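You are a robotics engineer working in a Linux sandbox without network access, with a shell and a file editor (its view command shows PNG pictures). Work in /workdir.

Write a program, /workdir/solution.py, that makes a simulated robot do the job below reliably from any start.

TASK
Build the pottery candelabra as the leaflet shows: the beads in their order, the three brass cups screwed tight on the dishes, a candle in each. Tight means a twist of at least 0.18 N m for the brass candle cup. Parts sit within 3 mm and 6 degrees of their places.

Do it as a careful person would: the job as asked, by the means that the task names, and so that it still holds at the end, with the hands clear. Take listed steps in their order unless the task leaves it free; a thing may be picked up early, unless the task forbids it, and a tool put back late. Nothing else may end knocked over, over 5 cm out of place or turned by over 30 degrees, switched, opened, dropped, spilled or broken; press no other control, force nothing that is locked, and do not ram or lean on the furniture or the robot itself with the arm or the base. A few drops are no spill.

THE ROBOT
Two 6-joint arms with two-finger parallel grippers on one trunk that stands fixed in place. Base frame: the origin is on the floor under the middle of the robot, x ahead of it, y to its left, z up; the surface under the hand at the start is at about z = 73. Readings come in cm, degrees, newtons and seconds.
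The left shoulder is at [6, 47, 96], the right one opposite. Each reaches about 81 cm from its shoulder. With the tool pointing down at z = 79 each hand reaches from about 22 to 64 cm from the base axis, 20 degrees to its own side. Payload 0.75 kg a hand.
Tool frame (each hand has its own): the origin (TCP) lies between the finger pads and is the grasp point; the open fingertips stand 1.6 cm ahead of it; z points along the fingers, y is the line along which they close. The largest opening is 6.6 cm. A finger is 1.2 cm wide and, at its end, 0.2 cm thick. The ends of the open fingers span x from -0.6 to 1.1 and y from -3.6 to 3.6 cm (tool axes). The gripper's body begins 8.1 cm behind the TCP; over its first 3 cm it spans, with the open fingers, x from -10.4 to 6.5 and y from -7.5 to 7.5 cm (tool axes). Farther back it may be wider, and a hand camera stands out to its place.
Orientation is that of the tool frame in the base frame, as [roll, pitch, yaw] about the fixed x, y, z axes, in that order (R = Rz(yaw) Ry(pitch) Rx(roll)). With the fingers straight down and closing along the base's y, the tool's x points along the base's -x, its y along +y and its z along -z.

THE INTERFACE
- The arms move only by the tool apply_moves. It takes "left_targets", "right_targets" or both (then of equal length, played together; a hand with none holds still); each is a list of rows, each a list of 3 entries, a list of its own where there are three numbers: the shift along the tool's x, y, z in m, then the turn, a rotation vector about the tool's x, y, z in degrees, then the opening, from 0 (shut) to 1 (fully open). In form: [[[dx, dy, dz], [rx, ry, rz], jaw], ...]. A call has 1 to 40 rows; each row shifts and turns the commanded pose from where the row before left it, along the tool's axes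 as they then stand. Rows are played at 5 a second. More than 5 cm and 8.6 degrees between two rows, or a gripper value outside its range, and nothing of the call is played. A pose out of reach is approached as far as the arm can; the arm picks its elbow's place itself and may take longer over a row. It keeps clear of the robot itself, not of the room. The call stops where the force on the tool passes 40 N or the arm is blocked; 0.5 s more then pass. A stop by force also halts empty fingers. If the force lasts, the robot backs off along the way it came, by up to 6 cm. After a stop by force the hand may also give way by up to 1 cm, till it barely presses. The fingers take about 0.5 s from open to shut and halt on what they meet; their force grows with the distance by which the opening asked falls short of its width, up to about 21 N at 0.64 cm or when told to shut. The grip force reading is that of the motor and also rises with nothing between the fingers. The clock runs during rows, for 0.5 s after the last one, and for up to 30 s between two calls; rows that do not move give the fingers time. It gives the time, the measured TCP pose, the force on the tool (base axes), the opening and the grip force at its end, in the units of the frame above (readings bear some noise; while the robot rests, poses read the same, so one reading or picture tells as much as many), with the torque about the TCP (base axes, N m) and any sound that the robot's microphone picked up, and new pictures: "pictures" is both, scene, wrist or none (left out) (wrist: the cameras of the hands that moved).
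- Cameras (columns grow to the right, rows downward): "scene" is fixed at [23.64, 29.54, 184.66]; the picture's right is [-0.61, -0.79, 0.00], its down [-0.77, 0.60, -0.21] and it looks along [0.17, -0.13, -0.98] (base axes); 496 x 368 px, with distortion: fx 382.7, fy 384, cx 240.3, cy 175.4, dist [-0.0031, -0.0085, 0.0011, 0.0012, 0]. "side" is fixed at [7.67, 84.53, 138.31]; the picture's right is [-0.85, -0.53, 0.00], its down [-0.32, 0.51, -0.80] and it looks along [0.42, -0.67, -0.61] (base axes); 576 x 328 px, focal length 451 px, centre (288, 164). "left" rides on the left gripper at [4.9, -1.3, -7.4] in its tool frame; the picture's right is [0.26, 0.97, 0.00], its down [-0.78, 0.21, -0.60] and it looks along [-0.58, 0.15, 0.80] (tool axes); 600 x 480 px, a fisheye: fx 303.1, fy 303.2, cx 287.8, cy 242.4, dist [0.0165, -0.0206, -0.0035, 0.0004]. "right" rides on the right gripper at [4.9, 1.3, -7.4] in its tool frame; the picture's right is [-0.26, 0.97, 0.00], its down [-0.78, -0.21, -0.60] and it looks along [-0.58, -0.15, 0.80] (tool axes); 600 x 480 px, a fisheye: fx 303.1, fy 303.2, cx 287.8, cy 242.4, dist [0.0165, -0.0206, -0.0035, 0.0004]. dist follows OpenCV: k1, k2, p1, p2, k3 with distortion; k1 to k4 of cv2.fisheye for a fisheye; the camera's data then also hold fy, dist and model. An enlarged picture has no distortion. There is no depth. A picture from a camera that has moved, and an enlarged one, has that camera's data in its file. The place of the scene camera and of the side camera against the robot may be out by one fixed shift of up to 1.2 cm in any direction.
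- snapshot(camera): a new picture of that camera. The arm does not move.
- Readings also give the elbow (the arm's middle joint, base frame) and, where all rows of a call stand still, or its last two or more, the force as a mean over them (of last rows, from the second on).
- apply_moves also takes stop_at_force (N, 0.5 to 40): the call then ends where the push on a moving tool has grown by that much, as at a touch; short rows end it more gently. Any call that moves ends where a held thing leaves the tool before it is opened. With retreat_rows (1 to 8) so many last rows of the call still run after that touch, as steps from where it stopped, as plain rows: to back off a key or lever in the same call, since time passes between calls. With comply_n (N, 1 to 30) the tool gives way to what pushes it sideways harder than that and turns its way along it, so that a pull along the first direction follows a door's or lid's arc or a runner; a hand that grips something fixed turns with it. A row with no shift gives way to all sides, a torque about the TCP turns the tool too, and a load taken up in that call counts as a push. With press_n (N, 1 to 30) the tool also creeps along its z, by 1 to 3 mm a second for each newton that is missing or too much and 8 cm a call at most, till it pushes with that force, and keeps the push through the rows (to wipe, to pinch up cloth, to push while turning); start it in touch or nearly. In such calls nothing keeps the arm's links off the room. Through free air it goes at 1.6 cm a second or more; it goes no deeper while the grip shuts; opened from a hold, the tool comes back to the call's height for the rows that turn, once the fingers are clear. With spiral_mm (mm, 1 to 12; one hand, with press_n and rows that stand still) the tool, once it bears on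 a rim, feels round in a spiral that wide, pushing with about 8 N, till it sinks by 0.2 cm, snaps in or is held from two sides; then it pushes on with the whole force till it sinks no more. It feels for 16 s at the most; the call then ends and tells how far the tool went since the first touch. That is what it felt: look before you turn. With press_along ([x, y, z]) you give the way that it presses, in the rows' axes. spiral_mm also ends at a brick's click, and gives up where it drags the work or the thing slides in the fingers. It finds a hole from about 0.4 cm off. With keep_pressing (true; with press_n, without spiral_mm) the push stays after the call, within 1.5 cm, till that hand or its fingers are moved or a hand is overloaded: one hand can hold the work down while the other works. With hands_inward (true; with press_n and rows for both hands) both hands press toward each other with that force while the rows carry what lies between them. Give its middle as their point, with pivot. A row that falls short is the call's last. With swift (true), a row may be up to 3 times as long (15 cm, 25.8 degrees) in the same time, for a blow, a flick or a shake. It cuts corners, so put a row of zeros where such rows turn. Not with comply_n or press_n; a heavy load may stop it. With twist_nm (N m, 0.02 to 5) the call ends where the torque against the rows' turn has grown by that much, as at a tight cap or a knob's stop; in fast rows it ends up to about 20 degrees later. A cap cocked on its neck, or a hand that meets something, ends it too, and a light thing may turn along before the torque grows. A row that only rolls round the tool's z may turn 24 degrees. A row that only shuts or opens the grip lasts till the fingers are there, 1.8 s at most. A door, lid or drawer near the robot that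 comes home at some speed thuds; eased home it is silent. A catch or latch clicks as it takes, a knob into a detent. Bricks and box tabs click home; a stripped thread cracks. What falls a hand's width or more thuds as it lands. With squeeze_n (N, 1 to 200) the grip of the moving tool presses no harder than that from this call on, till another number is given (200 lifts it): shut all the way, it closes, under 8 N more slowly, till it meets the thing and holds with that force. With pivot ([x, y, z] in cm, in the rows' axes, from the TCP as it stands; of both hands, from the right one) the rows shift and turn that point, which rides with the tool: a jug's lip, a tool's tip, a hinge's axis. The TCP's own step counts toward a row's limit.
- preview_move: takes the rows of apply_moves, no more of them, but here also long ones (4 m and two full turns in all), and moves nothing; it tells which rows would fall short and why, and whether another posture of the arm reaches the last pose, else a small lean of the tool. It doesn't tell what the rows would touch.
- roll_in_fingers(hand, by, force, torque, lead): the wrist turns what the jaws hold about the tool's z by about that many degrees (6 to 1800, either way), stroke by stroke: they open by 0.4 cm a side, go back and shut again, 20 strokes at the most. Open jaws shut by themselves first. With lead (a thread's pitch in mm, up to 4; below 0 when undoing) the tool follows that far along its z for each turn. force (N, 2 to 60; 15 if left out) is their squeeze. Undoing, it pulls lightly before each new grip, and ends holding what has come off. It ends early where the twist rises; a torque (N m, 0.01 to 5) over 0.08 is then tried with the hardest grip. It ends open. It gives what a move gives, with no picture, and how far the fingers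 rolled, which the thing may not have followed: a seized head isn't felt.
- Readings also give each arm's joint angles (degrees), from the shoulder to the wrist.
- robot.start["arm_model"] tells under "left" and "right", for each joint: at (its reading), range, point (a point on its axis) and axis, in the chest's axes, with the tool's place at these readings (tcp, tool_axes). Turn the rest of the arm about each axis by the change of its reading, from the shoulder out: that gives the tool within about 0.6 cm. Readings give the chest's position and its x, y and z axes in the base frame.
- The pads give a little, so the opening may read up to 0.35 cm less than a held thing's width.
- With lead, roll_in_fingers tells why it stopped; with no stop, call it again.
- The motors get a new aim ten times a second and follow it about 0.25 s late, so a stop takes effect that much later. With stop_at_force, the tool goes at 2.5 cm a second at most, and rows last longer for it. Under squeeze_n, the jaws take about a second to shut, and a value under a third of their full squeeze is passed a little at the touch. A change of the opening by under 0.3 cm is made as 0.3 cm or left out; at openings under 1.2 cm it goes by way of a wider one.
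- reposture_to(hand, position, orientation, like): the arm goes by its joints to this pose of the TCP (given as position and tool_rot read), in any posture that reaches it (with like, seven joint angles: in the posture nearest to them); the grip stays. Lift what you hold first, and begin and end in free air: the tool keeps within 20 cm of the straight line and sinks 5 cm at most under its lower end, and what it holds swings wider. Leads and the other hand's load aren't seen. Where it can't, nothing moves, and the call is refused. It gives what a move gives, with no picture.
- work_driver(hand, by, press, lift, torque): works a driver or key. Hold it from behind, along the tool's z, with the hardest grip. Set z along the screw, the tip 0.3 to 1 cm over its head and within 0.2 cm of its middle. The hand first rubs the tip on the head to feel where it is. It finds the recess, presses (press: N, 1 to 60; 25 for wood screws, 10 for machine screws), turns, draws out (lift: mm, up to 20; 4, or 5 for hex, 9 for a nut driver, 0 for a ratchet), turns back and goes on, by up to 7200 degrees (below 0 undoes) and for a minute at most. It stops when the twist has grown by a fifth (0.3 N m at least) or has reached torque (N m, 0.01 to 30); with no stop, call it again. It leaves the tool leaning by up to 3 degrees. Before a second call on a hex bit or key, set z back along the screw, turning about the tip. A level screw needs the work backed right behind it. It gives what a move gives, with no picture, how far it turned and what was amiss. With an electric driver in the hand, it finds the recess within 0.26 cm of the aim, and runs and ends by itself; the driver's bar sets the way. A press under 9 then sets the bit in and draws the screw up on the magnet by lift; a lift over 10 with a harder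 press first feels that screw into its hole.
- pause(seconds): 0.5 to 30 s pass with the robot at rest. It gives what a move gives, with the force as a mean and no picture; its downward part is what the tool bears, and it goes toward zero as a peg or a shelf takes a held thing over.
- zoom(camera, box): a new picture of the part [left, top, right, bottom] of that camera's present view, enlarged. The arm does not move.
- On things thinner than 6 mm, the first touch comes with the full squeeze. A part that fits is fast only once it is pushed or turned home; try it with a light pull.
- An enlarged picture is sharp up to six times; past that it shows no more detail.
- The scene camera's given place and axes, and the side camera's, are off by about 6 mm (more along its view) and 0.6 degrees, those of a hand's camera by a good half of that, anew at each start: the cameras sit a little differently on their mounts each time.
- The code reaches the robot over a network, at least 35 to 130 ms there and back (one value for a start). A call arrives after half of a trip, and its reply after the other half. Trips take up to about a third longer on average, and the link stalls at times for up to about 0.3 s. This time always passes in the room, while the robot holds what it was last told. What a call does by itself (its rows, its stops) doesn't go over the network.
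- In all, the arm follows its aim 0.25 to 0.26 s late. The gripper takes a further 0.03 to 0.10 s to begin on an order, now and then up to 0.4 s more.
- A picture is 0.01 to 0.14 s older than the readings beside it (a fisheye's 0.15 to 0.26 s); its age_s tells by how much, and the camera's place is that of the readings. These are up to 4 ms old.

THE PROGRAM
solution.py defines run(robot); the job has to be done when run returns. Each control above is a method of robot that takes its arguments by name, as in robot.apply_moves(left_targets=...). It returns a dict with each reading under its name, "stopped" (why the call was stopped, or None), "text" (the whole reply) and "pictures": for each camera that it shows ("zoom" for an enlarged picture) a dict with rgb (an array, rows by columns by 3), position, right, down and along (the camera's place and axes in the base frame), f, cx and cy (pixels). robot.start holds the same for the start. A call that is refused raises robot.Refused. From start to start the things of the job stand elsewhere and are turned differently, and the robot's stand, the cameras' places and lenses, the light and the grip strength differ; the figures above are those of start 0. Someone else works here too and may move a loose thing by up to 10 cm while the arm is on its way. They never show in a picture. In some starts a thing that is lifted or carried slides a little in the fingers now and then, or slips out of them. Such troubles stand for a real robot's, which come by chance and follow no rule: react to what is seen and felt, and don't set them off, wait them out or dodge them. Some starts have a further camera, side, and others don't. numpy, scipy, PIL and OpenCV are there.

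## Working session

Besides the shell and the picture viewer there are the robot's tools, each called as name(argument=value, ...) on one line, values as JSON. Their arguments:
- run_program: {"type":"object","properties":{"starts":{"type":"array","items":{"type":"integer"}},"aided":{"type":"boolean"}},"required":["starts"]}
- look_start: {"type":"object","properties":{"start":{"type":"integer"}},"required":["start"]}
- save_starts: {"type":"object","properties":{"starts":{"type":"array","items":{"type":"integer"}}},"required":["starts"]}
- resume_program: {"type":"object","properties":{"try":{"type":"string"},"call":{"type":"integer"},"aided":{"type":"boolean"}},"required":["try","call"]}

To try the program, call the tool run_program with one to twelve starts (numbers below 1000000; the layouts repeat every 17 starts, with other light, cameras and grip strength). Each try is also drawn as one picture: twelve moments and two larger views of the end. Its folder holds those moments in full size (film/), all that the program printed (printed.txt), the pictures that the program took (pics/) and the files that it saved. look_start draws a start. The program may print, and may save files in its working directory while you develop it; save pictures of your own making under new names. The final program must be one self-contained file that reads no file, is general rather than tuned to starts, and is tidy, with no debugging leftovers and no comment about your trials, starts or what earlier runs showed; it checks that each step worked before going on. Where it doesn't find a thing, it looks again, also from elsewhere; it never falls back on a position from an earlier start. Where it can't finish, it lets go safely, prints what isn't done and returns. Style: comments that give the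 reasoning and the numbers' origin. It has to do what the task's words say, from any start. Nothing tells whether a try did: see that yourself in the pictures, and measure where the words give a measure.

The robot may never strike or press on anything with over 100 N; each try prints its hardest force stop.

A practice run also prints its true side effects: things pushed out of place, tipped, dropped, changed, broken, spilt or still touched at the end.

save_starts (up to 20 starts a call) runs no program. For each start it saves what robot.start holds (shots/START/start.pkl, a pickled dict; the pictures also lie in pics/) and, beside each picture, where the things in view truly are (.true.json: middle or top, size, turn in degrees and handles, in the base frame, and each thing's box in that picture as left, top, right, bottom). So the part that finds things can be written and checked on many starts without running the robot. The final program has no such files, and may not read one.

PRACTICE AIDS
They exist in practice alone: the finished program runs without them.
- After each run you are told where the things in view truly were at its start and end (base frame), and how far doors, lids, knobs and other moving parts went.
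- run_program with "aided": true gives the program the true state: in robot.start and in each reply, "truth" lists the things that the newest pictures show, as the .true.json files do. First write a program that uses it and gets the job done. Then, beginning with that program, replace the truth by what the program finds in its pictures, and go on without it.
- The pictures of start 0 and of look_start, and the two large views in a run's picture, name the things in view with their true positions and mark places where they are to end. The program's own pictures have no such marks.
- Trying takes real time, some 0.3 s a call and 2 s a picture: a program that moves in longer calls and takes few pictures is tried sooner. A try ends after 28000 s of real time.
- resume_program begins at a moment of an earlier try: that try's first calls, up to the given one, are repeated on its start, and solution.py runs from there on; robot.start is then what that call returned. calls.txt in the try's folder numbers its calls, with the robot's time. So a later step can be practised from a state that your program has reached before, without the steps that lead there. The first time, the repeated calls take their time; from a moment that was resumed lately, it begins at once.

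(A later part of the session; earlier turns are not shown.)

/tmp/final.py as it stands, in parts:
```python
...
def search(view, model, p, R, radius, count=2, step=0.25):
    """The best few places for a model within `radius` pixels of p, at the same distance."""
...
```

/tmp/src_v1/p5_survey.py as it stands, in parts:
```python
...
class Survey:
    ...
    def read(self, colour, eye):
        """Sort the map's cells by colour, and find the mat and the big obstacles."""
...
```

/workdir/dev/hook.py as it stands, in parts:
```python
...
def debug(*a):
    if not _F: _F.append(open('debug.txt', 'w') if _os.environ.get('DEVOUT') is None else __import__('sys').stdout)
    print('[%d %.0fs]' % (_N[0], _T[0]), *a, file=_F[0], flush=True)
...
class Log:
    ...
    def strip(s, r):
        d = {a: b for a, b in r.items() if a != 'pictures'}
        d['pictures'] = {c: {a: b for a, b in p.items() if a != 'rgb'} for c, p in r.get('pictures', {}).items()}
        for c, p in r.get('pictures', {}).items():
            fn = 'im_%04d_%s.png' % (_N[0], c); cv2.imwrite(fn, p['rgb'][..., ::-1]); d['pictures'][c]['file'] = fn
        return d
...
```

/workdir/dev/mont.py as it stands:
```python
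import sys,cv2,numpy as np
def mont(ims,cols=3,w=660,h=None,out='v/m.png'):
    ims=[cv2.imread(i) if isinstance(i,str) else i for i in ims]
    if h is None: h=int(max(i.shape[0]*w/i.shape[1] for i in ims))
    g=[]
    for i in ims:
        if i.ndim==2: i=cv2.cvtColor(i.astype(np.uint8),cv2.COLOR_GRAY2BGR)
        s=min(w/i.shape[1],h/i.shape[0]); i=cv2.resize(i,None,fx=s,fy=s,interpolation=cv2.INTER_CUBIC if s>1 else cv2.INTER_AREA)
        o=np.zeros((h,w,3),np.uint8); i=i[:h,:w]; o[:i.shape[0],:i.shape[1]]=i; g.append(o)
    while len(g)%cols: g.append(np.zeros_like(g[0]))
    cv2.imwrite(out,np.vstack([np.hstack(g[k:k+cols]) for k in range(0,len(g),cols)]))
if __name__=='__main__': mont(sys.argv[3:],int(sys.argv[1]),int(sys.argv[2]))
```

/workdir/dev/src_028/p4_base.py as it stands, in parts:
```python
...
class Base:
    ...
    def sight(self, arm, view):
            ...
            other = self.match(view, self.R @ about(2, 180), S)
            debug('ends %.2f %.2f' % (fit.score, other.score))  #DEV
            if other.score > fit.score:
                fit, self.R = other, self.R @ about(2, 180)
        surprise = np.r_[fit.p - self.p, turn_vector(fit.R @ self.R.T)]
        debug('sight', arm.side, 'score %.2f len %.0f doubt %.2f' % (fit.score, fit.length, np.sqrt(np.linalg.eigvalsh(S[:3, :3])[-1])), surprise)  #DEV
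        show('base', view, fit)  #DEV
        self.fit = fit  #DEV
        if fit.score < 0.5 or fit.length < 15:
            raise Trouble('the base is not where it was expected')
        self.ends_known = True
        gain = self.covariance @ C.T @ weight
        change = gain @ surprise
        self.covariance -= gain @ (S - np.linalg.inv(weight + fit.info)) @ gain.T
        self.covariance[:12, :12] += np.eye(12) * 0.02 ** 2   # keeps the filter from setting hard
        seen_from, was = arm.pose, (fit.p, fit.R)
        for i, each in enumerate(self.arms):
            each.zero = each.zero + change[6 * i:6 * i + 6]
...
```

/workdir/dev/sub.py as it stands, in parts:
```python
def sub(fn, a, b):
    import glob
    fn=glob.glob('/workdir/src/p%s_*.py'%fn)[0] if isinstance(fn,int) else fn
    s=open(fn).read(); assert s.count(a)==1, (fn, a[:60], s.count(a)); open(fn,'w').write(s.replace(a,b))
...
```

```bash
cd /workdir && ls runs/029_start314 | grep "0143\|0241\|0267\|0219"; ls runs/029_start265 | grep "0401"; python dev/mont.py 3 520 runs/029_start314/ov_0143_*.jpg runs/029_start314/ov_0267_*.jpg runs/029_start265/ov_0401_top.jpg runs/029_start314/ov_0219_locate.jpg
```

```text
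im_0143_right.png
im_0219_right.png
im_0241_right.png
im_0267_right.png
ov_0143_base.jpg
ov_0143_hand.jpg
ov_0219_locate.jpg
ov_0241_base.jpg
ov_0241_hand.jpg
ov_0267_base.jpg
ov_0267_hand.jpg
im_0401_left.png
ov_0401_base.jpg
ov_0401_hand.jpg
ov_0401_top.jpg
```

View /workdir/v/m.png

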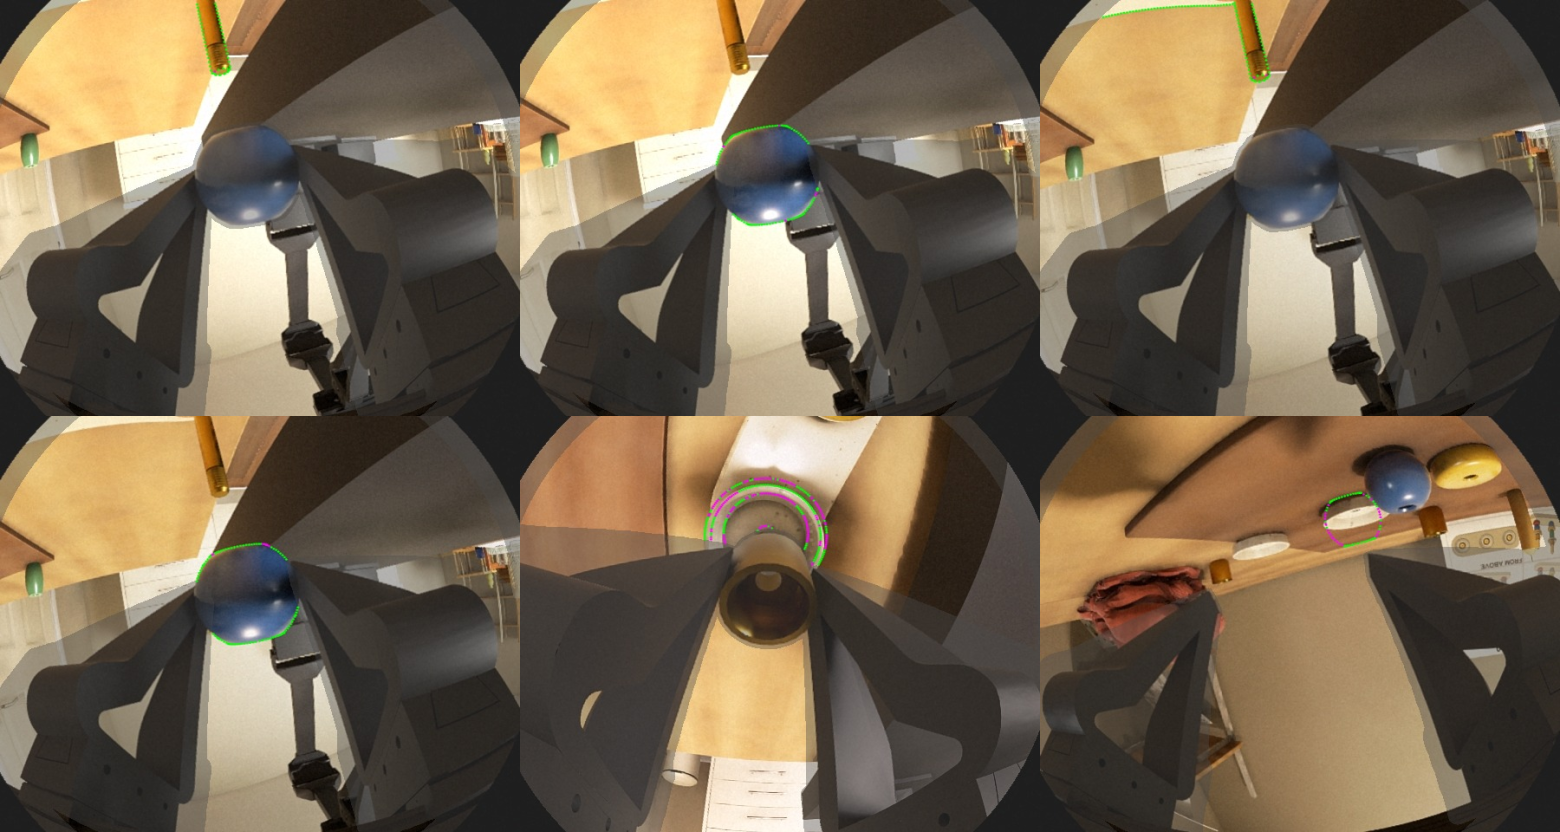

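```bash
cd /workdir && cat > dev/t47.py <<'EOF'
import glob,re,numpy as np,collections
rows=[]
for f in sorted(glob.glob('runs/02[2-9]*/debug.txt')):
    kind=None; lean=None; n=0
    for l in open(f):
        m=re.search(r'in hand (\w+)',l)
        if m: kind=m[1]
        m=re.search(r'mount cost ([\d.]+) lean (\d+)',l)
        if m: lean=int(m[2]); n=2 if float(m[1])<500 else 0
        m=re.search(r'sight (\w+) score ([\d.]+) len (\d+)',l)
        if m:
            if n>0: rows.append((kind,lean,2-n,float(m[2]),int(m[3]),f[5:8]+'/'+f.split('start')[1][:-10],l.split()[0])); n-=1
            elif int(m[3])<30: print('other',f,l.strip()[:60])
        if 'entered' in l or 'TROUBLE' in l: n=0
print(len(rows))
for lo,hi in((0,15),(15,30),(30,45),(45,55),(55,62),(62,100)):
    for k in('diamond','ball','disc','barrel','dish','cup','candle'):
        L=[r[4] for r in rows if r[0]==k and lo<=r[1]<hi and r[2]==0]
        if L: print(lo,hi,k,len(L),np.percentile(L,[0,10,50]).round())
for r in sorted(rows,key=lambda r:r[4])[:25]: print(r)
EOF
python dev/t47.py
```

```text
other runs/022_start0/debug.txt [266 434s] sight left score 0.85 len 25 doubt 0.35 [-0.17 -0
other runs/022_start4/debug.txt [277 472s] sight left score 0.84 len 29 doubt 0.35 [ 0.06 -0
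other runs/022_start4/debug.txt [777 1298s] sight right score 0.69 len 27 doubt 0.36 [ 0.1  
other runs/022_start5/debug.txt [281 512s] sight right score 0.70 len 26 doubt 0.34 [0.08 0.
other runs/022_start5/debug.txt [619 1022s] sight left score 0.00 len 0 doubt 1.51 [0. 0. 0.
other runs/022_start5/debug.txt [631 1030s] sight left score 0.27 len 12 doubt 2.13 [-5.13 -
other runs/022_start5/debug.txt [643 1038s] sight left score 0.21 len 8 doubt 2.61 [-5.1   0
other runs/022_start5/debug.txt [655 1046s] sight left score 0.00 len 0 doubt 3.01 [0. 0. 0.
other runs/022_start5/debug.txt [804 1320s] sight left score 0.93 len 10 doubt 0.35 [ 0.01 -
other runs/022_start7/debug.txt [533 945s] sight left score 0.77 len 18 doubt 0.35 [ 0.07  0
other runs/024_start215/debug.txt [569 946s] sight left score 0.85 len 23 doubt 0.36 [ 0.15 -0
other runs/024_start216/debug.txt [201 346s] sight right score 0.89 len 29 doubt 0.34 [-0.01  
other runs/024_start217/debug.txt [621 1026s] sight left score 0.83 len 16 doubt 0.39 [ 0.02 -
other runs/024_start218/debug.txt [653 1193s] sight right score 0.84 len 21 doubt 0.36 [-0.06 
other runs/024_start219/debug.txt [226 385s] sight right score 0.82 len 28 doubt 0.35 [0.03 0.
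other runs/024_start219/debug.txt [592 961s] sight right score 0.87 len 13 doubt 0.39 [ 0.03  
other runs/025_start208/debug.txt [234 499s] sight left score 0.91 len 28 doubt 0.35 [ 0.02  0
other runs/025_start209/debug.txt [574 1154s] sight left score 0.91 len 17 doubt 0.35 [ 0.06  
other runs/025_start211/debug.txt [565 1127s] sight left score 0.85 len 14 doubt 0.35 [ 0.06  
other runs/025_start222/debug.txt [193 406s] sight right score 0.80 len 23 doubt 0.34 [ 0.18  
other runs/025_start222/debug.txt [216 450s] sight left score 0.83 len 27 doubt 0.35 [-0.09 -0
other runs/025_start223/debug.txt [552 1137s] sight left score 0.81 len 16 doubt 0.35 [ 0.06  
other runs/027_start267/debug.txt [234 423s] sight right score 0.85 len 28 doubt 0.34 [ 0.12  
other runs/027_start267/debug.txt [256 459s] sight left score 0.83 len 27 doubt 0.35 [ 0.03 -0
other runs/027_start268/debug.txt [537 1006s] sight left score 0.82 len 18 doubt 0.36 [ 0.   -
other runs/027_start270/debug.txt [538 1034s] sight right score 0.80 len 19 doubt 0.35 [ 0.1  
other runs/027_start271/debug.txt [523 949s] sight right score 0.66 len 29 doubt 0.35 [ 0.03  
other runs/029_start265/debug.txt [302 556s] sight right score 0.91 len 28 doubt 0.35 [ 0.13  
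other runs/029_start307/debug.txt [492 897s] sight right score 0.79 len 29 doubt 0.35 [-0.01  
other runs/029_start308/debug.txt [516 948s] sight left score 0.79 len 18 doubt 0.35 [ 0.05  0
other runs/029_start310/debug.txt [218 404s] sight left score 0.84 len 28 doubt 0.35 [ 0.05 -0
other runs/029_start310/debug.txt [331 601s] sight left score 0.72 len 29 doubt 0.35 [-0.01 -0
other runs/029_start311/debug.txt [558 1060s] sight left score 0.84 len 20 doubt 0.35 [ 0.02  
other runs/029_start320/debug.txt [230 462s] sight right score 0.76 len 26 doubt 0.35 [-0.05 -
1948
0 15 diamond 7 [34. 38. 48.]
0 15 ball 16 [ 81.  84. 106.]
0 15 disc 11 [56. 65. 87.]
0 15 barrel 5 [ 85.  91. 109.]
0 15 dish 11 [ 46.  52. 141.]
0 15 cup 171 [ 46.  75. 153.]
15 30 diamond 83 [38. 43. 61.]
15 30 ball 68 [ 68.  81. 105.]
15 30 disc 83 [60. 64. 96.]
15 30 barrel 38 [ 65.  99. 128.]
15 30 dish 95 [ 38.  64. 111.]
15 30 candle 37 [ 62.  84. 196.]
30 45 diamond 11 [34. 37. 47.]
30 45 ball 86 [ 34.  87. 120.]
30 45 disc 51 [ 39.  52. 102.]
30 45 dish 47 [34. 50. 95.]
30 45 candle 80 [ 31.  47. 137.]
45 55 diamond 4 [27. 27. 34.]
45 55 ball 22 [18. 32. 91.]
45 55 disc 10 [85. 85. 92.]
45 55 barrel 2 [84. 84. 86.]
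45 55 dish 4 [40. 40. 66.]
45 55 candle 34 [20. 24. 36.]
55 62 diamond 3 [21. 21. 23.]
55 62 ball 10 [13. 16. 62.]
55 62 barrel 2 [25. 26. 32.]
55 62 dish 2 [114. 116. 122.]
55 62 candle 5 [ 15.  20. 201.]
62 100 ball 3 [10. 10. 10.]
62 100 barrel 4 [25. 27. 33.]
62 100 dish 1 [123. 123. 123.]
62 100 candle 1 [64. 64. 64.]
('ball', 62, 0, 0.95, 10, '029/314', '[143')
('ball', 63, 0, 0.94, 10, '029/314', '[174')
('ball', 62, 0, 0.94, 12, '029/314', '[200')
('ball', 60, 0, 0.93, 13, '029/314', '[241')
('candle', 55, 0, 0.84, 15, '024/217', '[609')
('ball', 60, 0, 0.84, 16, '022/6', '[107')
('ball', 54, 0, 0.85, 18, '025/212', '[105')
('candle', 53, 0, 0.84, 20, '025/211', '[554')
('ball', 54, 0, 0.86, 20, '025/212', '[107')
('diamond', 57, 0, 0.95, 21, '025/212', '[77')
('candle', 54, 0, 0.84, 21, '025/235', '[555')
('ball', 58, 0, 0.94, 21, '029/314', '[267')
('ball', 58, 1, 0.9, 21, '029/314', '[268')
('candle', 46, 0, 0.72, 22, '024/214', '[500')
('diamond', 56, 0, 0.93, 23, '026/229', '[124')
('diamond', 58, 0, 0.95, 23, '029/314', '[77')
('candle', 52, 0, 0.76, 24, '022/5', '[790')
('candle', 51, 0, 0.7, 24, '024/217', '[592')
('candle', 47, 0, 0.82, 24, '024/219', '[564')
('barrel', 59, 0, 0.86, 25, '022/4', '[356')
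('barrel', 76, 0, 0.72, 25, '022/5', '[233')
('candle', 46, 0, 0.82, 25, '024/219', '[580')
('candle', 51, 0, 0.68, 25, '027/268', '[523')
('diamond', 57, 1, 0.92, 26, '025/212', '[78')
('diamond', 58, 1, 0.93, 26, '029/314', '[78')
```

```bash
cd /workdir && python - <<'EOF'
exec(open('/workdir/dev/sub.py').read())
s=open('src/p4_base.py').read()
old='''        if fit.score < 0.5 or fit.length < 15:
'''
new='''        # A hand that leans far over may see only a rod's tip, which then has to fit closely.
        if fit.score < 0.5 or fit.length < (6 if fit.score > 0.8 else 15):
'''
assert s.count(old)==1
open('src/p4_base.py','w').write(s.replace(old,new))
EOF
sed -n 1,30p dev/t41.py | cut -c1-200; python dev/t41.py 2>&1 | tail -50 | cut -c1-220
```

```text
import glob,re,collections,numpy as np
D=collections.defaultdict(list)
for f in sorted(glob.glob('runs/02[456]*/debug.txt')):
    kind=None
    for l in open(f):
        m=re.match(r'\[(\d+) \d+s\] (top|locate|in hand) (\w+) ([\d.]+)',l)
        if m: D[m[2],m[3]].append((float(m[4]),f[5:8]+'/'+f.split('start')[1][:-10],int(m[1]))); kind=m[3]
        m=re.match(r'\[(\d+) \d+s\] near ([\d.]+)',l)
        if m: D['near',kind].append((float(m[2]),f[5:8]+'/'+f.split('start')[1][:-10],int(m[1])))
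        m=re.match(r'\[(\d+) \d+s\] sight \w+ score ([\d.]+)',l)
        if m: D['sight',''].append((float(m[2]),f[5:8]+'/'+f.split('start')[1][:-10],int(m[1])))
for k in sorted(D):
    v=sorted(D[k]); print(k,len(v),'median %.2f'%np.median([x[0] for x in v]),' '.join('%.2f@%s:%d'%x for x in v[:7]))
('in hand', 'ball') 217 median 0.78 0.59@025/211:98 0.62@025/211:99 0.63@024/220:125 0.63@025/222:97 0.64@025/233:133 0.66@024/220:95 0.66@025/211:161
('in hand', 'barrel') 57 median 0.81 0.74@025/212:239 0.74@025/222:225 0.75@024/213:230 0.75@025/235:246 0.76@024/217:292 0.76@024/220:300 0.77@024/206:248
('in hand', 'candle') 200 median 0.73 0.54@025/222:523 0.56@024/218:616 0.58@024/215:522 0.59@024/218:617 0.59@025/209:583 0.60@024/207:626 0.60@024/215:523
('in hand', 'cup') 249 median 0.87 0.60@025/209:356 0.68@025/235:485 0.70@025/235:486 0.71@024/207:465 0.72@024/207:532 0.72@024/207:533 0.72@024/219:343
('in hand', 'diamond') 145 median 0.86 0.71@026/218:102 0.74@025/208:99 0.74@025/211:77 0.75@024/218:78 0.76@024/218:79 0.76@025/211:78 0.76@026/218:103
('in hand', 'disc') 174 median 0.83 0.65@025/233:213 0.67@025/212:173 0.70@025/233:212 0.70@025/233:280 0.71@024/214:206 0.72@025/211:180 0.72@025/212:174
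('in hand', 'dish') 179 median 0.75 0.51@025/222:244 0.53@025/211:295 0.58@025/211:294 0.58@025/211:329 0.58@025/222:245 0.60@025/211:330 0.61@025/233:383
('locate', 'ball') 67 median 0.81 0.70@025/212:95 0.72@024/217:183 0.73@024/216:118 0.75@024/216:95 0.75@024/220:145 0.75@025/211:153 0.75@025/222:111
('locate', 'barrel') 20 median 0.79 0.67@025/208:261 0.70@025/212:230 0.72@025/222:217 0.73@025/235:238 0.74@025/238:219 0.75@024/214:218 0.75@024/217:284
('locate', 'candle') 70 median 0.84 0.67@025/233:633 0.68@024/217:583 0.70@025/212:531 0.71@024/217:622 0.72@024/218:631 0.72@025/222:538 0.73@024/217:642
('locate', 'cup') 102 median 0.84 0.24@024/218:525 0.55@024/218:539 0.60@024/218:538 0.61@024/218:447 0.61@024/218:448 0.63@024/218:466 0.65@024/218:465
('locate', 'diamond') 58 median 0.81 0.00@026/229:103 0.70@025/208:46 0.72@025/211:17 0.72@025/222:70 0.73@024/214:44 0.73@024/214:67 0.74@025/212:47
('locate', 'disc') 60 median 0.83 0.67@024/216:160 0.68@025/233:205 0.75@024/214:198 0.75@024/214:199 0.75@025/211:196 0.76@024/207:234 0.76@024/207:256
('locate', 'dish') 66 median 0.71 0.49@025/211:309 0.50@024/220:351 0.52@024/206:316 0.57@025/222:238 0.60@025/211:287 0.62@024/214:237 0.62@025/212:253
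('near', 'ball') 61 median 0.82 0.64@024/216:96 0.64@024/218:94 0.66@025/209:131 0.66@025/211:154 0.70@025/212:96 0.70@025/235:109 0.71@024/217:132
('near', 'barrel') 20 median 0.78 0.12@025/233:294 0.66@025/222:218 0.72@024/217:285 0.73@024/214:219 0.76@024/216:224 0.76@025/208:262 0.76@025/212:231
('near', 'candle') 65 median 0.75 0.65@024/219:558 0.66@025/208:598 0.66@025/222:491 0.67@024/217:584 0.67@024/217:623 0.67@025/211:142 0.68@025/212:532
('near', 'cup') 91 median 0.83 0.33@024/218:449 0.43@024/218:496 0.64@024/218:468 0.70@024/218:541 0.70@025/208:479 0.72@024/219:337 0.72@025/208:408
('near', 'diamond') 52 median 0.83 0.12@024/217:98 0.75@025/211:51 0.77@024/216:51 0.77@025/208:47 0.77@026/229:117 0.78@024/220:39 0.78@025/233:82
('near', 'disc') 59 median 0.88 0.08@024/219:192 0.66@025/233:206 0.69@024/216:161 0.73@024/207:278 0.76@025/211:197 0.77@024/214:200 0.77@025/235:217
('near', 'dish') 62 median 0.74 0.09@024/220:338 0.11@025/238:262 0.14@025/209:48 0.49@025/223:327 0.53@025/222:239 0.59@025/223:350 0.60@024/206:317
('sight', '') 1666 median 0.77 0.42@026/210:15 0.51@026/210:14 0.59@025/211:321 0.60@024/206:403 0.60@024/207:384 0.60@024/214:405 0.60@025/222:499
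('top', 'ball') 57 median 0.71 0.56@025/211:111 0.60@024/217:155 0.61@025/222:110 0.62@025/212:118 0.64@025/222:130 0.65@025/208:194 0.66@025/211:172
('top', 'barrel') 19 median 0.76 0.65@024/214:236 0.66@025/222:237 0.69@025/211:262 0.69@025/212:252 0.74@024/216:244 0.74@025/208:280 0.75@024/215:253
('top', 'candle') 93 median 0.68 0.43@025/211:610 0.51@025/211:611 0.53@025/211:612 0.54@024/220:686 0.55@025/211:609 0.56@025/212:595 0.56@025/222:559
('top', 'cup') 229 median 0.81 0.59@025/211:473 0.69@025/233:511 0.70@025/211:541 0.72@024/206:496 0.73@025/212:459 0.74@024/216:373 0.74@025/222:451
('top', 'diamond') 44 median 0.78 0.69@025/211:69 0.70@024/214:86 0.70@025/212:66 0.72@025/208:114 0.72@025/222:88 0.72@026/229:135 0.73@024/218:90
('top', 'disc') 57 median 0.77 0.56@025/211:195 0.63@025/222:172 0.65@025/233:223 0.66@024/206:193 0.66@024/220:243 0.66@025/212:186 0.67@024/207:253
('top', 'dish') 189 median 0.79 0.40@025/211:307 0.49@025/211:306 0.52@024/206:301 0.52@025/233:395 0.56@024/213:286 0.56@025/233:350 0.56@025/235:303
```

```bash
cd /workdir && grep -c "" runs/029_*/debug.txt | tr '\n' ' '; echo; grep -h "entered False\|blocker\|look around\|TROUBLE\|stopped" runs/029_*/debug.txt | grep -v "torque grew" | cut -c1-160 | head -40; echo; for d in runs/029_*; do echo $d $(grep -c "set down" $d/debug.txt) $(grep -o "^\[[0-9]* [0-9]*s\] drag \[.*" $d/debug.txt | cut -d']' -f2- | tr '\n' ';' | cut -c1-200); done
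```

```text
runs/029_start264/debug.txt:1195 runs/029_start265/debug.txt:1154 runs/029_start306/debug.txt:1170 runs/029_start307/debug.txt:1069 runs/029_start308/debug.txt:1111 runs/029_start309/debug.txt:1160 runs/029_start310/debug.txt:1218 runs/029_start311/debug.txt:1146 runs/029_start312/debug.txt:1263 runs/029_start313/debug.txt:1132 runs/029_start314/debug.txt:1321 runs/029_start320/debug.txt:1157 
[114 233s] TROUBLE the ball is no longer where it was
[401 749s] TROUBLE the dish does not show under the cup
[135 261s] blocker candle
[296 542s] blocker candle
[130 261s] blocker candle
[141 273s] blocker candle
[227 424s] stopped stopped in row 6 (right hand): the held thing left the tool; the commanded pose is now the measured one
[227 424s] TROUBLE stopped in row 6 (right hand): the held thing left the tool
[273 505s] stopped stopped in row 6 (left hand): the held thing left the tool; the commanded pose is now the measured one
[273 505s] TROUBLE stopped in row 6 (left hand): the held thing left the tool
[200 415s] TROUBLE the disc is no longer where it was
[306 601s] look around ['cup 38 -29 0.89', 'cup 69 42 0.82']
[309 610s] look around ['cup 37 -29 0.79', 'dish 39 -6 0.72']
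[470 862s] entered False
[500 910s] entered False
[138 308s] blocker candle
[143 296s] TROUBLE the base is not where it was expected
[174 356s] TROUBLE the base is not where it was expected
[200 420s] TROUBLE the base is not where it was expected
[220 466s] TROUBLE the ball is no longer where it was
[241 522s] TROUBLE the base is not where it was expected
[67 160s] blocker candle

runs/029_start264 1 drag [-5. -3. 0.] [] right cost 1.1; drag [-6. -4. 0.] [] left cost 1.4;
runs/029_start265 2 drag [-15. 7. 0.] [] right cost 2.0;
runs/029_start306 3 drag [-4. -3. 0.] [] right cost 0.7; drag [-4. -3. 0.] [] right cost 0.7; drag [0. 0. 0.] [] left cost 1.0;
runs/029_start307 0 drag [-19. 1. 0.] [] right cost 0.8; drag [-20. 0. 0.] [] right cost 0.6;
runs/029_start308 2 drag [-18. 2. 0.] ['diamond'] right cost 0.7; drag [-18. 2. 0.] [] right cost 0.7;
runs/029_start309 3 drag [-9. 9. 0.] [] right cost 0.3; drag [-9. 9. 0.] [] right cost 0.3; drag [-1. 0. 0.] [] right cost 0.3;
runs/029_start310 3 drag [-16. 9. 0.] [] right cost 0.4; drag [-15. 10. 0.] [] right cost 0.4; drag [-1. 0. 0.] [] right cost 0.3;
runs/029_start311 2 drag [-10. -2. 0.] [] right cost 1.7; drag [-11. -3. 0.] [] right cost 1.9;
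runs/029_start312 4 drag [-20. 1. 0.] ['diamond'] left cost 2.5; drag [-20. 1. 0.] [] left cost 2.5;
runs/029_start313 3 drag [-17. 8. 0.] ['diamond'] right cost 0.9; drag [-17. 8. 0.] [] right cost 0.9;
runs/029_start314 8 drag [-10. 6. 0.] [] right cost 0.3; drag [-10. 6. 0.] [] right cost 0.3; drag [0. 0. 0.] [] right cost 0.3;
runs/029_start320 3 drag [-7. -4. 0.] [] right cost 1.7; drag [-7. -4. 0.] [] left cost 2.0; drag [0. 0. 0.] [] right cost 0.3;
```

```bash
cd /workdir && sed -i "s#runs/02\[456\]\*#runs/02[79]*#" dev/t41.py && python dev/t41.py | cut -c1-200; for f in $(grep -l "look around" runs/029_*/debug.txt); do echo $f; grep -v "  follow\|    thread" $f | grep -B14 -A8 "look around" | cut -c1-260 | head -50; done
```

```text
('in hand', 'ball') 238 median 0.79 0.59@029/308:108 0.60@027/271:98 0.61@027/268:141 0.61@027/271:97 0.63@027/262:99 0.63@027/271:99 0.64@027/262:98
('in hand', 'barrel') 69 median 0.81 0.73@027/271:237 0.73@027/271:238 0.75@027/267:263 0.75@029/312:237 0.76@027/262:245 0.76@027/262:246 0.76@027/266:330
('in hand', 'candle') 231 median 0.74 0.57@029/320:558 0.58@029/313:557 0.59@027/268:544 0.60@027/268:226 0.60@029/311:546 0.62@027/258:530 0.62@027/267:603
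('in hand', 'cup') 296 median 0.86 0.58@029/311:343 0.60@029/264:322 0.61@027/264:317 0.66@027/269:512 0.67@027/258:465 0.67@027/267:352 0.67@029/312:440
('in hand', 'diamond') 155 median 0.86 0.70@027/269:131 0.75@027/269:132 0.76@029/310:78 0.77@027/260:79 0.77@027/269:130 0.77@029/308:64 0.77@029/312:85
('in hand', 'disc') 211 median 0.81 0.68@027/261:184 0.68@027/261:185 0.69@027/261:183 0.69@027/269:229 0.69@029/308:172 0.69@029/312:171 0.71@027/258:213
('in hand', 'dish') 211 median 0.74 0.55@029/307:250 0.61@029/311:267 0.61@029/311:268 0.63@029/320:307 0.63@029/320:308 0.64@027/258:280 0.64@029/307:251
('locate', 'ball') 84 median 0.81 0.36@027/269:166 0.57@027/271:134 0.57@029/314:219 0.71@029/314:92 0.74@029/312:100 0.75@027/266:187 0.75@027/267:136
('locate', 'barrel') 25 median 0.78 0.69@027/267:257 0.69@029/308:233 0.70@029/312:229 0.72@029/310:265 0.72@029/310:290 0.74@027/271:228 0.74@029/314:367
('locate', 'candle') 80 median 0.85 0.63@029/314:694 0.67@027/267:575 0.68@029/314:651 0.69@027/270:514 0.70@027/260:551 0.70@027/268:516 0.70@027/271:502
('locate', 'cup') 111 median 0.85 0.60@029/314:589 0.65@027/258:391 0.67@027/258:458 0.68@029/314:521 0.69@029/312:434 0.71@029/309:459 0.72@027/267:344
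('locate', 'diamond') 69 median 0.80 0.66@027/269:81 0.70@029/311:44 0.71@027/271:38 0.73@027/269:67 0.73@027/269:95 0.73@027/269:99 0.73@029/307:47
('locate', 'disc') 76 median 0.85 0.65@029/312:207 0.73@027/264:192 0.74@027/261:219 0.74@027/270:222 0.75@027/269:267 0.76@027/267:237 0.76@029/313:193
('locate', 'dish') 70 median 0.71 0.58@029/312:273 0.62@029/308:312 0.63@029/307:242 0.63@029/308:278 0.63@029/314:387 0.64@027/267:278 0.64@029/308:257
('near', 'ball') 77 median 0.79 0.13@029/265:114 0.21@029/314:220 0.52@027/269:180 0.53@029/311:90 0.54@029/314:235 0.63@029/309:146 0.64@027/258:144
('near', 'barrel') 25 median 0.77 0.68@027/267:258 0.71@027/266:302 0.72@027/268:255 0.74@029/307:222 0.75@027/266:325 0.75@029/265:238 0.76@029/310:291
('near', 'candle') 80 median 0.77 0.60@027/267:576 0.65@027/268:517 0.67@029/310:623 0.69@027/260:552 0.69@027/262:499 0.69@029/307:473 0.69@029/314:695
('near', 'cup') 109 median 0.83 0.57@029/312:435 0.62@027/258:459 0.65@027/269:507 0.67@027/258:392 0.68@027/260:384 0.69@029/309:378 0.69@029/314:522
('near', 'diamond') 56 median 0.83 0.05@027/261:52 0.75@029/312:51 0.77@027/266:57 0.77@029/314:48 0.78@027/267:69 0.78@029/264:69 0.78@029/308:79
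('near', 'disc') 73 median 0.88 0.06@029/311:200 0.09@027/270:163 0.59@027/264:193 0.72@029/309:210 0.76@029/312:208 0.79@027/258:208 0.79@029/308:209
('near', 'dish') 69 median 0.75 0.55@029/307:243 0.59@029/308:313 0.60@029/312:274 0.67@029/308:258 0.68@027/260:270 0.69@027/261:288 0.69@029/314:410
('sight', '') 1869 median 0.76 0.56@029/265:401 0.58@027/266:186 0.58@027/267:376 0.59@029/312:315 0.60@027/271:271 0.60@029/312:585 0.60@029/314:659
('top', 'ball') 69 median 0.71 0.59@027/271:131 0.60@027/268:133 0.60@029/314:130 0.62@027/271:110 0.64@027/258:106 0.64@029/308:120 0.64@029/309:107
('top', 'barrel') 23 median 0.75 0.65@027/260:246 0.71@029/265:257 0.71@029/306:263 0.72@027/266:344 0.72@027/270:266 0.74@027/268:272 0.74@029/311:257
('top', 'candle') 115 median 0.74 0.56@029/307:538 0.59@027/271:568 0.59@029/265:613 0.61@027/262:577 0.61@027/264:659 0.62@027/266:658 0.62@029/265:565
('top', 'cup') 296 median 0.82 0.59@029/312:431 0.60@027/268:360 0.64@029/265:511 0.66@029/308:492 0.72@027/268:502 0.73@027/268:495 0.73@029/264:708
('top', 'diamond') 47 median 0.76 0.67@027/258:85 0.68@027/260:67 0.69@027/269:142 0.70@029/312:99 0.72@029/307:67 0.73@027/260:90 0.73@027/271:57
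('top', 'disc') 69 median 0.76 0.62@027/271:178 0.62@029/312:184 0.64@029/320:189 0.65@027/262:195 0.65@027/264:169 0.66@027/267:256 0.66@029/307:177
('top', 'dish') 219 median 0.78 0.41@029/265:401 0.49@029/312:293 0.52@029/312:294 0.54@029/264:289 0.54@029/308:296 0.55@027/258:292 0.55@027/264:284
runs/029_start311/debug.txt
[287 572s] at grasp [-0.02 -0.11 -0.  ]
[288 574s] gap 5.63 29.1
[289 575s] in hand dish 0.80 [0.34 0.01 1.32] [ 0.04  0.01 -0.03] turn [-0.75 -0.21  0.06] gap 5.63
[289 575s] mount cost 2.1 lean 4 [56.2  44.97 63.2   0.07 67.61 -0.04]
[290 581s] in hand dish 0.78 [ 0.33 -0.    1.32] [-0.01 -0.    0.  ] turn [ 0.23  0.19 -0.02] gap 5.63
[290 581s] sight left score 0.78 len 46 doubt 0.22 [-0.01  0.01 -0.08  0.16 -0.01 -0.51]
[291 582s] in hand dish 0.77 [ 0.33 -0.    1.32] [ 0. -0.  0.] turn [0.   0.05 0.  ] gap 5.63
[291 582s] sight left score 0.69 len 53 doubt 0.17 [ 0.04 -0.03 -0.12  0.05  0.07 -0.23]
[301 591s] entered True
[302 592s] down [ 0.02 -0.03 -1.01] -1.35 [1.0, -0.6, 0.6]
[305 597s] sight left score 0.86 len 36 doubt 0.35 [ 0.01  0.07 -0.1   0.17  0.37 -0.42]
[305 597s] top dish 0.66 len 54 [-0.01 -0.12 -0.12] tilt 0.6
[305 597s] checkpoint
[305 597s] ===== put a dish on rod 2
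[306 601s] look around ['cup 38 -29 0.89', 'cup 69 42 0.82']
[309 610s] look around ['cup 37 -29 0.79', 'dish 39 -6 0.72']
[309 610s] grasp right dish [38.57 -6.11 73.51] cost 1.1 lean 25 [ 45.95  41.14  95.07  32.93  26.84 -62.91]
[310 616s] locate dish 0.65 len 54 [38.5  -6.18 73.35] [-0.07 -0.08 -0.16] axis [-0.   -0.01  1.  ] [2.51 2.51 2.46 2.41 2.38 2.38]
[310 616s] grasp right dish [38.5  -6.18 73.67] cost 0.8 lean 25 [ 45.87  40.7   95.79  34.07  26.36 -64.12]
[311 620s] near 0.78 [-0.03 -0.01  0.02]
[312 621s] settle 0.15
[313 622s] settle 0.06
[314 623s] at grasp [-0.07  0.07  0.02]
[315 624s] gap 5.63 28.7
```

```bash
cd /workdir && for f in $(grep -l "entered False" runs/029_*/debug.txt); do echo $f; grep -v "  follow" $f | grep -B22 -A16 "entered False" | cut -c1-170 | head -90; done
```

```text
runs/029_start312/debug.txt
[454 844s] in hand cup 0.78 [-0.05  0.01  1.23] [-0.04  0.01  0.11] turn [-0.74  0.4  -0.  ] gap 2.72
[454 844s] mount cost 1.7 lean 1 [57.6  21.44 96.34  0.71 62.   -0.63]
[455 849s] in hand cup 0.84 [-0.04  0.01  1.24] [0.   0.01 0.  ] turn [-0.2  -0.28  0.01] gap 2.72
[455 849s] sight left score 0.70 len 117 doubt 0.22 [ 0.12 -0.08  0.06 -0.34 -0.22  0.24]
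[455 849s] top dish 0.75 len 34 [-0.01  0.05  0.02] tilt 0.6
[456 851s] in hand cup 0.87 [-0.04  0.02  1.24] [0.   0.02 0.  ] turn [-0.1   0.05 -0.  ] gap 2.72
[456 851s] sight left score 0.68 len 123 doubt 0.19 [ 0.09 -0.08  0.01 -0.2  -0.16  0.14]
[456 851s] top dish 0.78 len 26 [ 0.    0.01 -0.03] tilt 0.5
[457 852s]     thread [-0.04 -0.01  0.89] 0 [0.3, 0.8, -0.2]
[458 853s]     thread [0.01 0.05 0.67] 0 [-0.6, -0.7, 0.4]
[459 854s]     thread [0.01 0.05 0.48] 0 [0.3, 0.2, 0.1]
[460 855s]     thread [-0.03  0.    0.24] 0 [0.2, 0.2, 0.4]
[461 856s]     thread [-0.06  0.02  0.04] 0 [0.7, -0.9, 0.2]
[462 856s]     thread [-0.07  0.05 -0.08] 0 [-0.4, 0.3, 5.4]
[463 857s]     thread [-0.07  0.03 -0.08] 1 [-0.1, 0.9, 7.3]
[464 858s]     thread [-0.09  0.03 -0.09] 2 [-1.0, 1.4, 8.4]
[465 858s]     thread [-0.19 -0.01 -0.09] 3 [-1.7, 1.6, 9.9]
[466 859s]     thread [-0.21 -0.02 -0.1 ] 4 [-0.7, -0.1, 7.6]
[467 860s]     thread [-0.28 -0.06 -0.11] 5 [-0.4, -0.4, 9.0]
[468 861s]     thread [-0.33 -0.06 -0.13] 6 [-1.0, -1.8, 10.6]
[469 862s]     thread [-0.34 -0.05 -0.13] 7 [0.3, -2.0, 10.8]
[470 862s]     thread [-0.37 -0.05 -0.13] 8 [-2.0, 1.3, 12.4]
[470 862s] entered False
[471 864s] mount cost 1.7 lean 1 [57.48 21.46 96.35  1.07 62.05 -0.94]
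[472 865s] in hand cup 0.78 [-0.03  0.01  1.11] [ 0.01  0.01 -0.13] turn [ -0.75 -11.26   0.24] gap 2.72
[472 865s] sight left score 0.68 len 120 doubt 0.35 [ 0.06 -0.1   0.02 -0.22 -0.05  0.1 ]
[472 865s] top dish 0.74 len 35 [ 0.    0.   -0.01] tilt 0.5
[472 865s] mount cost 1007.3 lean 11 [57.15 28.99 84.86  1.6  77.21 -1.23]
[472 865s] set down left cup [42.   15.   75.38] [-0.  0.  1.] cost 1.2
[473 872s] in hand cup 0.78 [-0.01 -0.01  1.06] [ 0.02 -0.01 -0.04] turn [ 0.89 -0.45  0.19] gap 2.72
[477 878s] grasp left cup [42.06 15.04 75.54] cost 5.5 lean 0 [41.68 41.11 85.89 -0.34 52.92  0.32]
[478 881s] locate cup 0.82 len 34 [42.04 15.15 75.68] [-0.02  0.1   0.14] axis [-0.02  0.02  1.  ] [2.6  2.58 1.85 1.72 1.48 1.46]
[478 881s] grasp left cup [42.04 15.15 75.41] cost 5.6 lean 0 [41.45 40.42 87.61  0.09 50.59 -0.09]
[479 885s] near 0.83 [-0.03 -0.04 -0.11]
[480 886s] settle 0.16
[481 887s] settle 0.16
[482 888s] at grasp [-0.06  0.05  0.12]
[483 889s] gap 2.72 32.7
[484 891s] in hand cup 0.73 [-0.06  0.01  1.23] [-0.05  0.01  0.01] turn [-0.48  0.02  0.  ] gap 2.72
[484 891s] mount cost 1.9 lean 1 [57.45 21.2  96.81  1.06 61.39 -0.96]
[485 896s] in hand cup 0.84 [-0.08  0.01  1.26] [-0.01  0.01  0.03] turn [-0.44 -0.16  0.01] gap 2.72
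[485 896s] sight left score 0.69 len 119 doubt 0.20 [ 0.05 -0.06  0.02 -0.11 -0.05  0.03]
[485 896s] top dish 0.75 len 33 [-0.   -0.   -0.01] tilt 0.6
[486 898s] in hand cup 0.85 [-0.09  0.02  1.27] [-0.01  0.02  0.01] turn [ 0.   -0.08  0.  ] gap 2.72
[486 898s] sight left score 0.69 len 124 doubt 0.19 [-0.01  0.03  0.    0.01 -0.   -0.02]
[486 898s] top dish 0.80 len 26 [-0.   -0.   -0.03] tilt 0.4
[487 900s]     thread [0.04 0.04 0.93] 0 [0.4, -1.5, 1.3]
[488 900s]     thread [0.01 0.04 0.59] 0 [0.6, 0.2, -1.1]
[489 901s]     thread [-0.    0.04  0.39] 0 [0.8, 0.1, 0.6]
[490 902s]     thread [-0.06 -0.01  0.25] 0 [0.9, 0.5, 0.7]
[491 903s]     thread [-0.1   0.    0.07] 0 [0.5, 0.3, 1.1]
[492 904s]     thread [-0.09 -0.01 -0.03] 0 [0.1, -0.1, 4.5]
[493 904s]     thread [-0.09 -0.01 -0.03] 1 [0.3, 1.1, 7.0]
[494 905s]     thread [-0.09 -0.02 -0.04] 2 [0.1, 1.1, 9.5]
[495 906s]     thread [-0.15 -0.06 -0.04] 3 [-1.9, 1.3, 9.2]
[496 907s]     thread [-0.16 -0.05 -0.04] 4 [1.7, -0.1, 9.4]
[497 907s]     thread [-0.32 -0.08 -0.05] 5 [-0.6, 3.5, 7.5]
[498 908s]     thread [-0.4  -0.08 -0.07] 6 [-0.6, -0.6, 9.8]
[499 909s]     thread [-0.41 -0.07 -0.07] 7 [2.9, -0.5, 11.5]
[500 910s]     thread [-0.42 -0.09 -0.08] 8 [-2.5, 0.9, 11.7]
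[500 910s] entered False
[501 911s] mount cost 1.6 lean 2 [57.23 21.26 96.62  1.56 61.74 -1.4 ]
[502 912s] in hand cup 0.75 [-0.08  0.01  1.16] [ 0.01  0.01 -0.11] turn [-0.32 -8.67  0.24] gap 2.72
[502 912s] sight left score 0.68 len 122 doubt 0.35 [ 0.   -0.03  0.   -0.09  0.02 -0.01]
[502 912s] top dish 0.75 len 33 [-0.01 -0.   -0.05] tilt 0.5
[502 912s] mount cost 1004.9 lean 9 [57.12 26.96 87.85  1.67 73.47 -1.35]
[502 912s] set down left cup [42.   15.   75.38] [ 0. -0.  1.] cost 1.2
[503 919s] in hand cup 0.77 [-0.06  0.01  1.13] [ 0.02  0.01 -0.03] turn [ 0.28 -0.2   0.05] gap 2.72
[507 925s] grasp left cup [42.01 14.88 75.52] cost 5.5 lean 0 [41.66 41.23 85.7   0.23 52.93 -0.21]
[508 927s] locate cup 0.84 len 33 [41.94 14.86 75.65] [-0.08 -0.01  0.13] axis [-0.01  0.01  1.  ] [2.68 2.63 2.   1.82 1.55 1.52]
[508 927s] grasp left cup [41.94 14.86 75.4 ] cost 5.6 lean 0 [41.76 40.85 86.77  0.17 51.46 -0.17]
[509 931s] near 0.81 [ 0.01  0.   -0.07]
[510 932s] settle 0.06
[511 933s] settle 0.08
[512 934s] at grasp [-0.16  0.01 -0.11]
[513 935s] gap 2.71 33.3
[514 937s] in hand cup 0.73 [-0.1   0.    0.99] [0. 0. 0.] turn [-0.14  0.42 -0.  ] gap 2.71
```

```bash
cd /workdir && grep -v "  follow" runs/029_start312/debug.txt | awk -F'[][ ]' '$2>=514 && $2<=535' | cut -c1-170; echo; grep -v "  follow" runs/029_start312/debug.txt | grep -i "camera\|fingers" | head; python - <<'EOF'
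import glob,re,numpy as np
# per cup entry: stuck count and lateral position at first touch
for f in sorted(glob.glob('/workdir/runs/02[4-9]*/debug.txt')):
    kind=None; T=[]; out=[]
    for l in open(f):
        m=re.search(r'in hand (\w+) [\d.]+ \[([^\]]*)\]',l)
        if m: kind=m[1]; hp=np.array(m[2].split(),float)
        m=re.search(r'thread \[([^\]]*)\] (\d+)',l)
        if m: T.append((np.array(m[1].split(),float),int(m[2])))
        if 'entered' in l:
            if kind=='cup' and T:
                k=min(range(len(T)),key=lambda i:abs(T[i][0][2]+0.03))
                out.append('%s%d(%.2f,%.2f|%.2f)'%('' if 'True' in l else 'FAIL',T[-1][1],T[k][0][0],T[k][0][1],hp[0]))
            T=[]
    if any(not o.startswith('0') for o in out): print(f[14:17]+'/'+f.split('start')[1][:-10],' '.join(out))
EOF
```

```text
[514 937s] in hand cup 0.73 [-0.1   0.    0.99] [0. 0. 0.] turn [-0.14  0.42 -0.  ] gap 2.71
[514 937s] mount cost 11.0 lean 0 [57.76 21.61 96.65  0.31 61.55 -0.27]
[515 942s] in hand cup 0.85 [-0.12  0.01  1.01] [-0.01  0.01  0.02] turn [-0.42 -0.39  0.  ] gap 2.71
[515 942s] sight left score 0.68 len 116 doubt 0.20 [ 0.   -0.02  0.03 -0.05 -0.02  0.12]
[515 942s] top dish 0.74 len 32 [-0.   -0.   -0.03] tilt 0.8
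[516 944s] in hand cup 0.86 [-0.12  0.01  1.01] [-0.    0.01  0.  ] turn [ 0.11 -0.03  0.  ] gap 2.71
[516 944s] sight left score 0.68 len 119 doubt 0.18 [ 0.03  0.   -0.01 -0.03 -0.09 -0.05]
[516 944s] top dish 0.75 len 26 [-0.01 -0.   -0.07] tilt 0.5
[517 946s]     thread [-0.07  0.14  0.8 ] 0 [0.6, 0.0, 0.8]
[518 946s]     thread [-0.03 -0.06  0.6 ] 0 [0.0, -0.4, -0.7]
[519 947s]     thread [0.04 0.03 0.29] 0 [0.1, 0.9, -0.4]
[520 948s]     thread [0.02 0.06 0.07] 0 [-0.1, -0.1, -0.2]
[521 949s]     thread [ 0.08  0.04 -0.12] 0 [0.3, 0.1, 0.5]
[522 950s]     thread [ 0.07  0.06 -0.32] 0 [0.0, 0.6, 0.8]
[522 950s] entered True
[523 950s] down [-0.07 -0.07 -0.46] -0.85 [0.0, 1.2, 7.2]
[524 958s] stroke 0.08 turned 279.5 [29.   10.46 87.75] [-0.1, 2.2, 2.1] 2.71
[524 958s]   steps [] reached 0.000
[527 963s] sight left score 0.69 len 122 doubt 0.34 [-0.02  0.02  0.02  0.02 -0.   -0.11]
[527 963s] top cup 0.78 len 31 [-0.03 -0.03  0.28] tilt 0.4
[532 969s] settle 0.05
[533 970s] gap 2.71 32.7
[535 980s] stroke 0.06 turned 278.0 [28.83 10.5  87.9 ] [-1.6, 0.8, 5.8] 2.71
[535 980s]   steps [] reached 0.000

[12 17s] camera left [ 0.15 -0.39 -0.27] [-0.01  0.03  0.04] [0.97 0.97 0.97 0.96]
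[73 154s] camera right [-0.61 -0.16  0.03] [ 0.03 -0.01 -0.06] [0.98 0.98 0.97 0.97]
024/206 1(0.03,-0.09|-0.00) 0(0.07,0.00|-0.02) 2(-0.07,-0.12|0.10)
024/207 0(0.01,-0.00|-0.14) 1(0.00,0.03|0.12) 2(0.06,0.06|0.20)
024/214 3(-0.01,-0.04|-0.16) 0(-0.05,-0.01|-0.10) 2(0.01,0.03|0.13)
024/215 0(-0.02,0.09|-0.21) FAIL8(0.11,-0.02|0.05) 0(-0.01,-0.00|0.05) 1(0.01,-0.07|0.01)
024/216 0(-0.01,0.01|0.13) 2(0.14,-0.07|-0.21) 1(0.00,0.02|-0.08)
024/217 2(0.05,0.02|-0.13) 0(0.09,-0.01|-0.10) 1(0.04,-0.05|-0.11)
024/218 0(0.03,0.02|-0.03) 2(-0.03,0.05|0.08) 0(0.01,-0.06|-0.26)
024/219 0(-0.01,0.02|-0.05) FAIL8(0.00,0.01|-0.03) 2(0.03,0.01|-0.02) 0(0.03,0.03|-0.07)
024/220 FAIL8(0.05,0.00|-0.32) 0(-0.06,0.02|0.15) 0(0.07,-0.04|-0.00) 0(0.01,-0.00|-0.16)
025/208 0(0.02,-0.01|-0.13) 0(-0.08,-0.05|0.07) 2(0.08,0.02|-0.17)
025/209 0(0.02,0.04|-0.13) FAIL8(0.36,0.44|0.13) 1(0.06,0.12|0.13) 0(0.01,-0.02|-0.24)
025/211 1(0.00,-0.01|-0.00) 0(-0.02,-0.04|-0.02) 0(-0.04,0.04|-0.20)
025/223 0(-0.01,0.03|-0.10) 0(0.08,0.02|-0.16) 3(-0.09,-0.01|0.06)
025/235 0(-0.07,-0.04|-0.04) FAIL8(-0.03,-0.01|-0.06) FAIL8(0.10,-0.02|-0.08) 1(0.08,0.13|-0.08) 0(0.03,-0.11|-0.09)
025/238 0(-0.05,0.01|0.07) FAIL8(-0.36,-0.31|-0.02) 2(-0.00,0.02|0.16) 0(-0.04,-0.14|-0.13)
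027/258 FAIL8(-0.10,-0.06|-0.08) 0(-0.02,-0.00|-0.08) 0(0.09,-0.02|-0.04) 0(-0.02,0.02|-0.13)
027/260 1(0.01,0.06|-0.07) FAIL8(-0.16,-0.15|-0.06) 0(-0.01,0.02|-0.13) 0(-0.00,0.01|-0.08)
027/261 0(0.00,0.01|-0.00) 1(-0.07,-0.05|-0.02) 0(0.00,0.04|0.07)
027/262 1(-0.01,-0.06|-0.05) 0(-0.04,-0.02|0.03) 0(-0.10,0.12|-0.16)
027/264 0(0.02,-0.06|0.06) 0(0.02,0.08|-0.19) 2(-0.02,0.10|0.00)
027/267 0(-0.03,-0.04|-0.07) 0(0.03,-0.02|0.06) 2(-0.03,0.07|-0.09)
027/268 2(-0.01,0.02|-0.24) 0(-0.07,0.05|-0.02) 2(-0.01,0.09|-0.05)
027/270 0(-0.00,-0.04|0.05) 1(0.15,0.05|-0.07) 3(0.11,-0.10|0.09)
027/271 2(-0.03,0.02|-0.05) 0(0.02,0.05|0.06) 0(-0.01,0.07|-0.06)
029/264 0(-0.04,-0.01|-0.07) 2(0.13,0.04|-0.21) 0(-0.04,-0.00|-0.02)
029/306 0(0.10,-0.06|-0.05) 0(-0.02,-0.00|-0.02) 1(0.08,-0.06|-0.01)
029/309 2(-0.03,-0.05|-0.08) 2(-0.04,0.09|0.14) 0(-0.02,-0.13|0.28)
029/310 1(0.07,0.03|0.05) 1(-0.03,0.03|0.19) 0(-0.04,-0.03|-0.01)
029/311 2(0.02,-0.02|-0.11) 0(0.12,-0.03|-0.08) 0(-0.04,-0.06|-0.04)
029/312 2(0.03,-0.05|-0.18) 1(0.00,-0.09|0.01) FAIL8(-0.07,0.05|-0.04) FAIL8(-0.09,-0.01|-0.09) 0(0.08,0.04|-0.12)
029/313 2(0.11,-0.06|0.10) 5(0.05,-0.13|-0.18) 0(0.05,0.07|-0.09)
029/320 0(0.04,0.01|0.06) 0(-0.01,0.08|-0.00) 2(-0.14,-0.08|0.00)
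```

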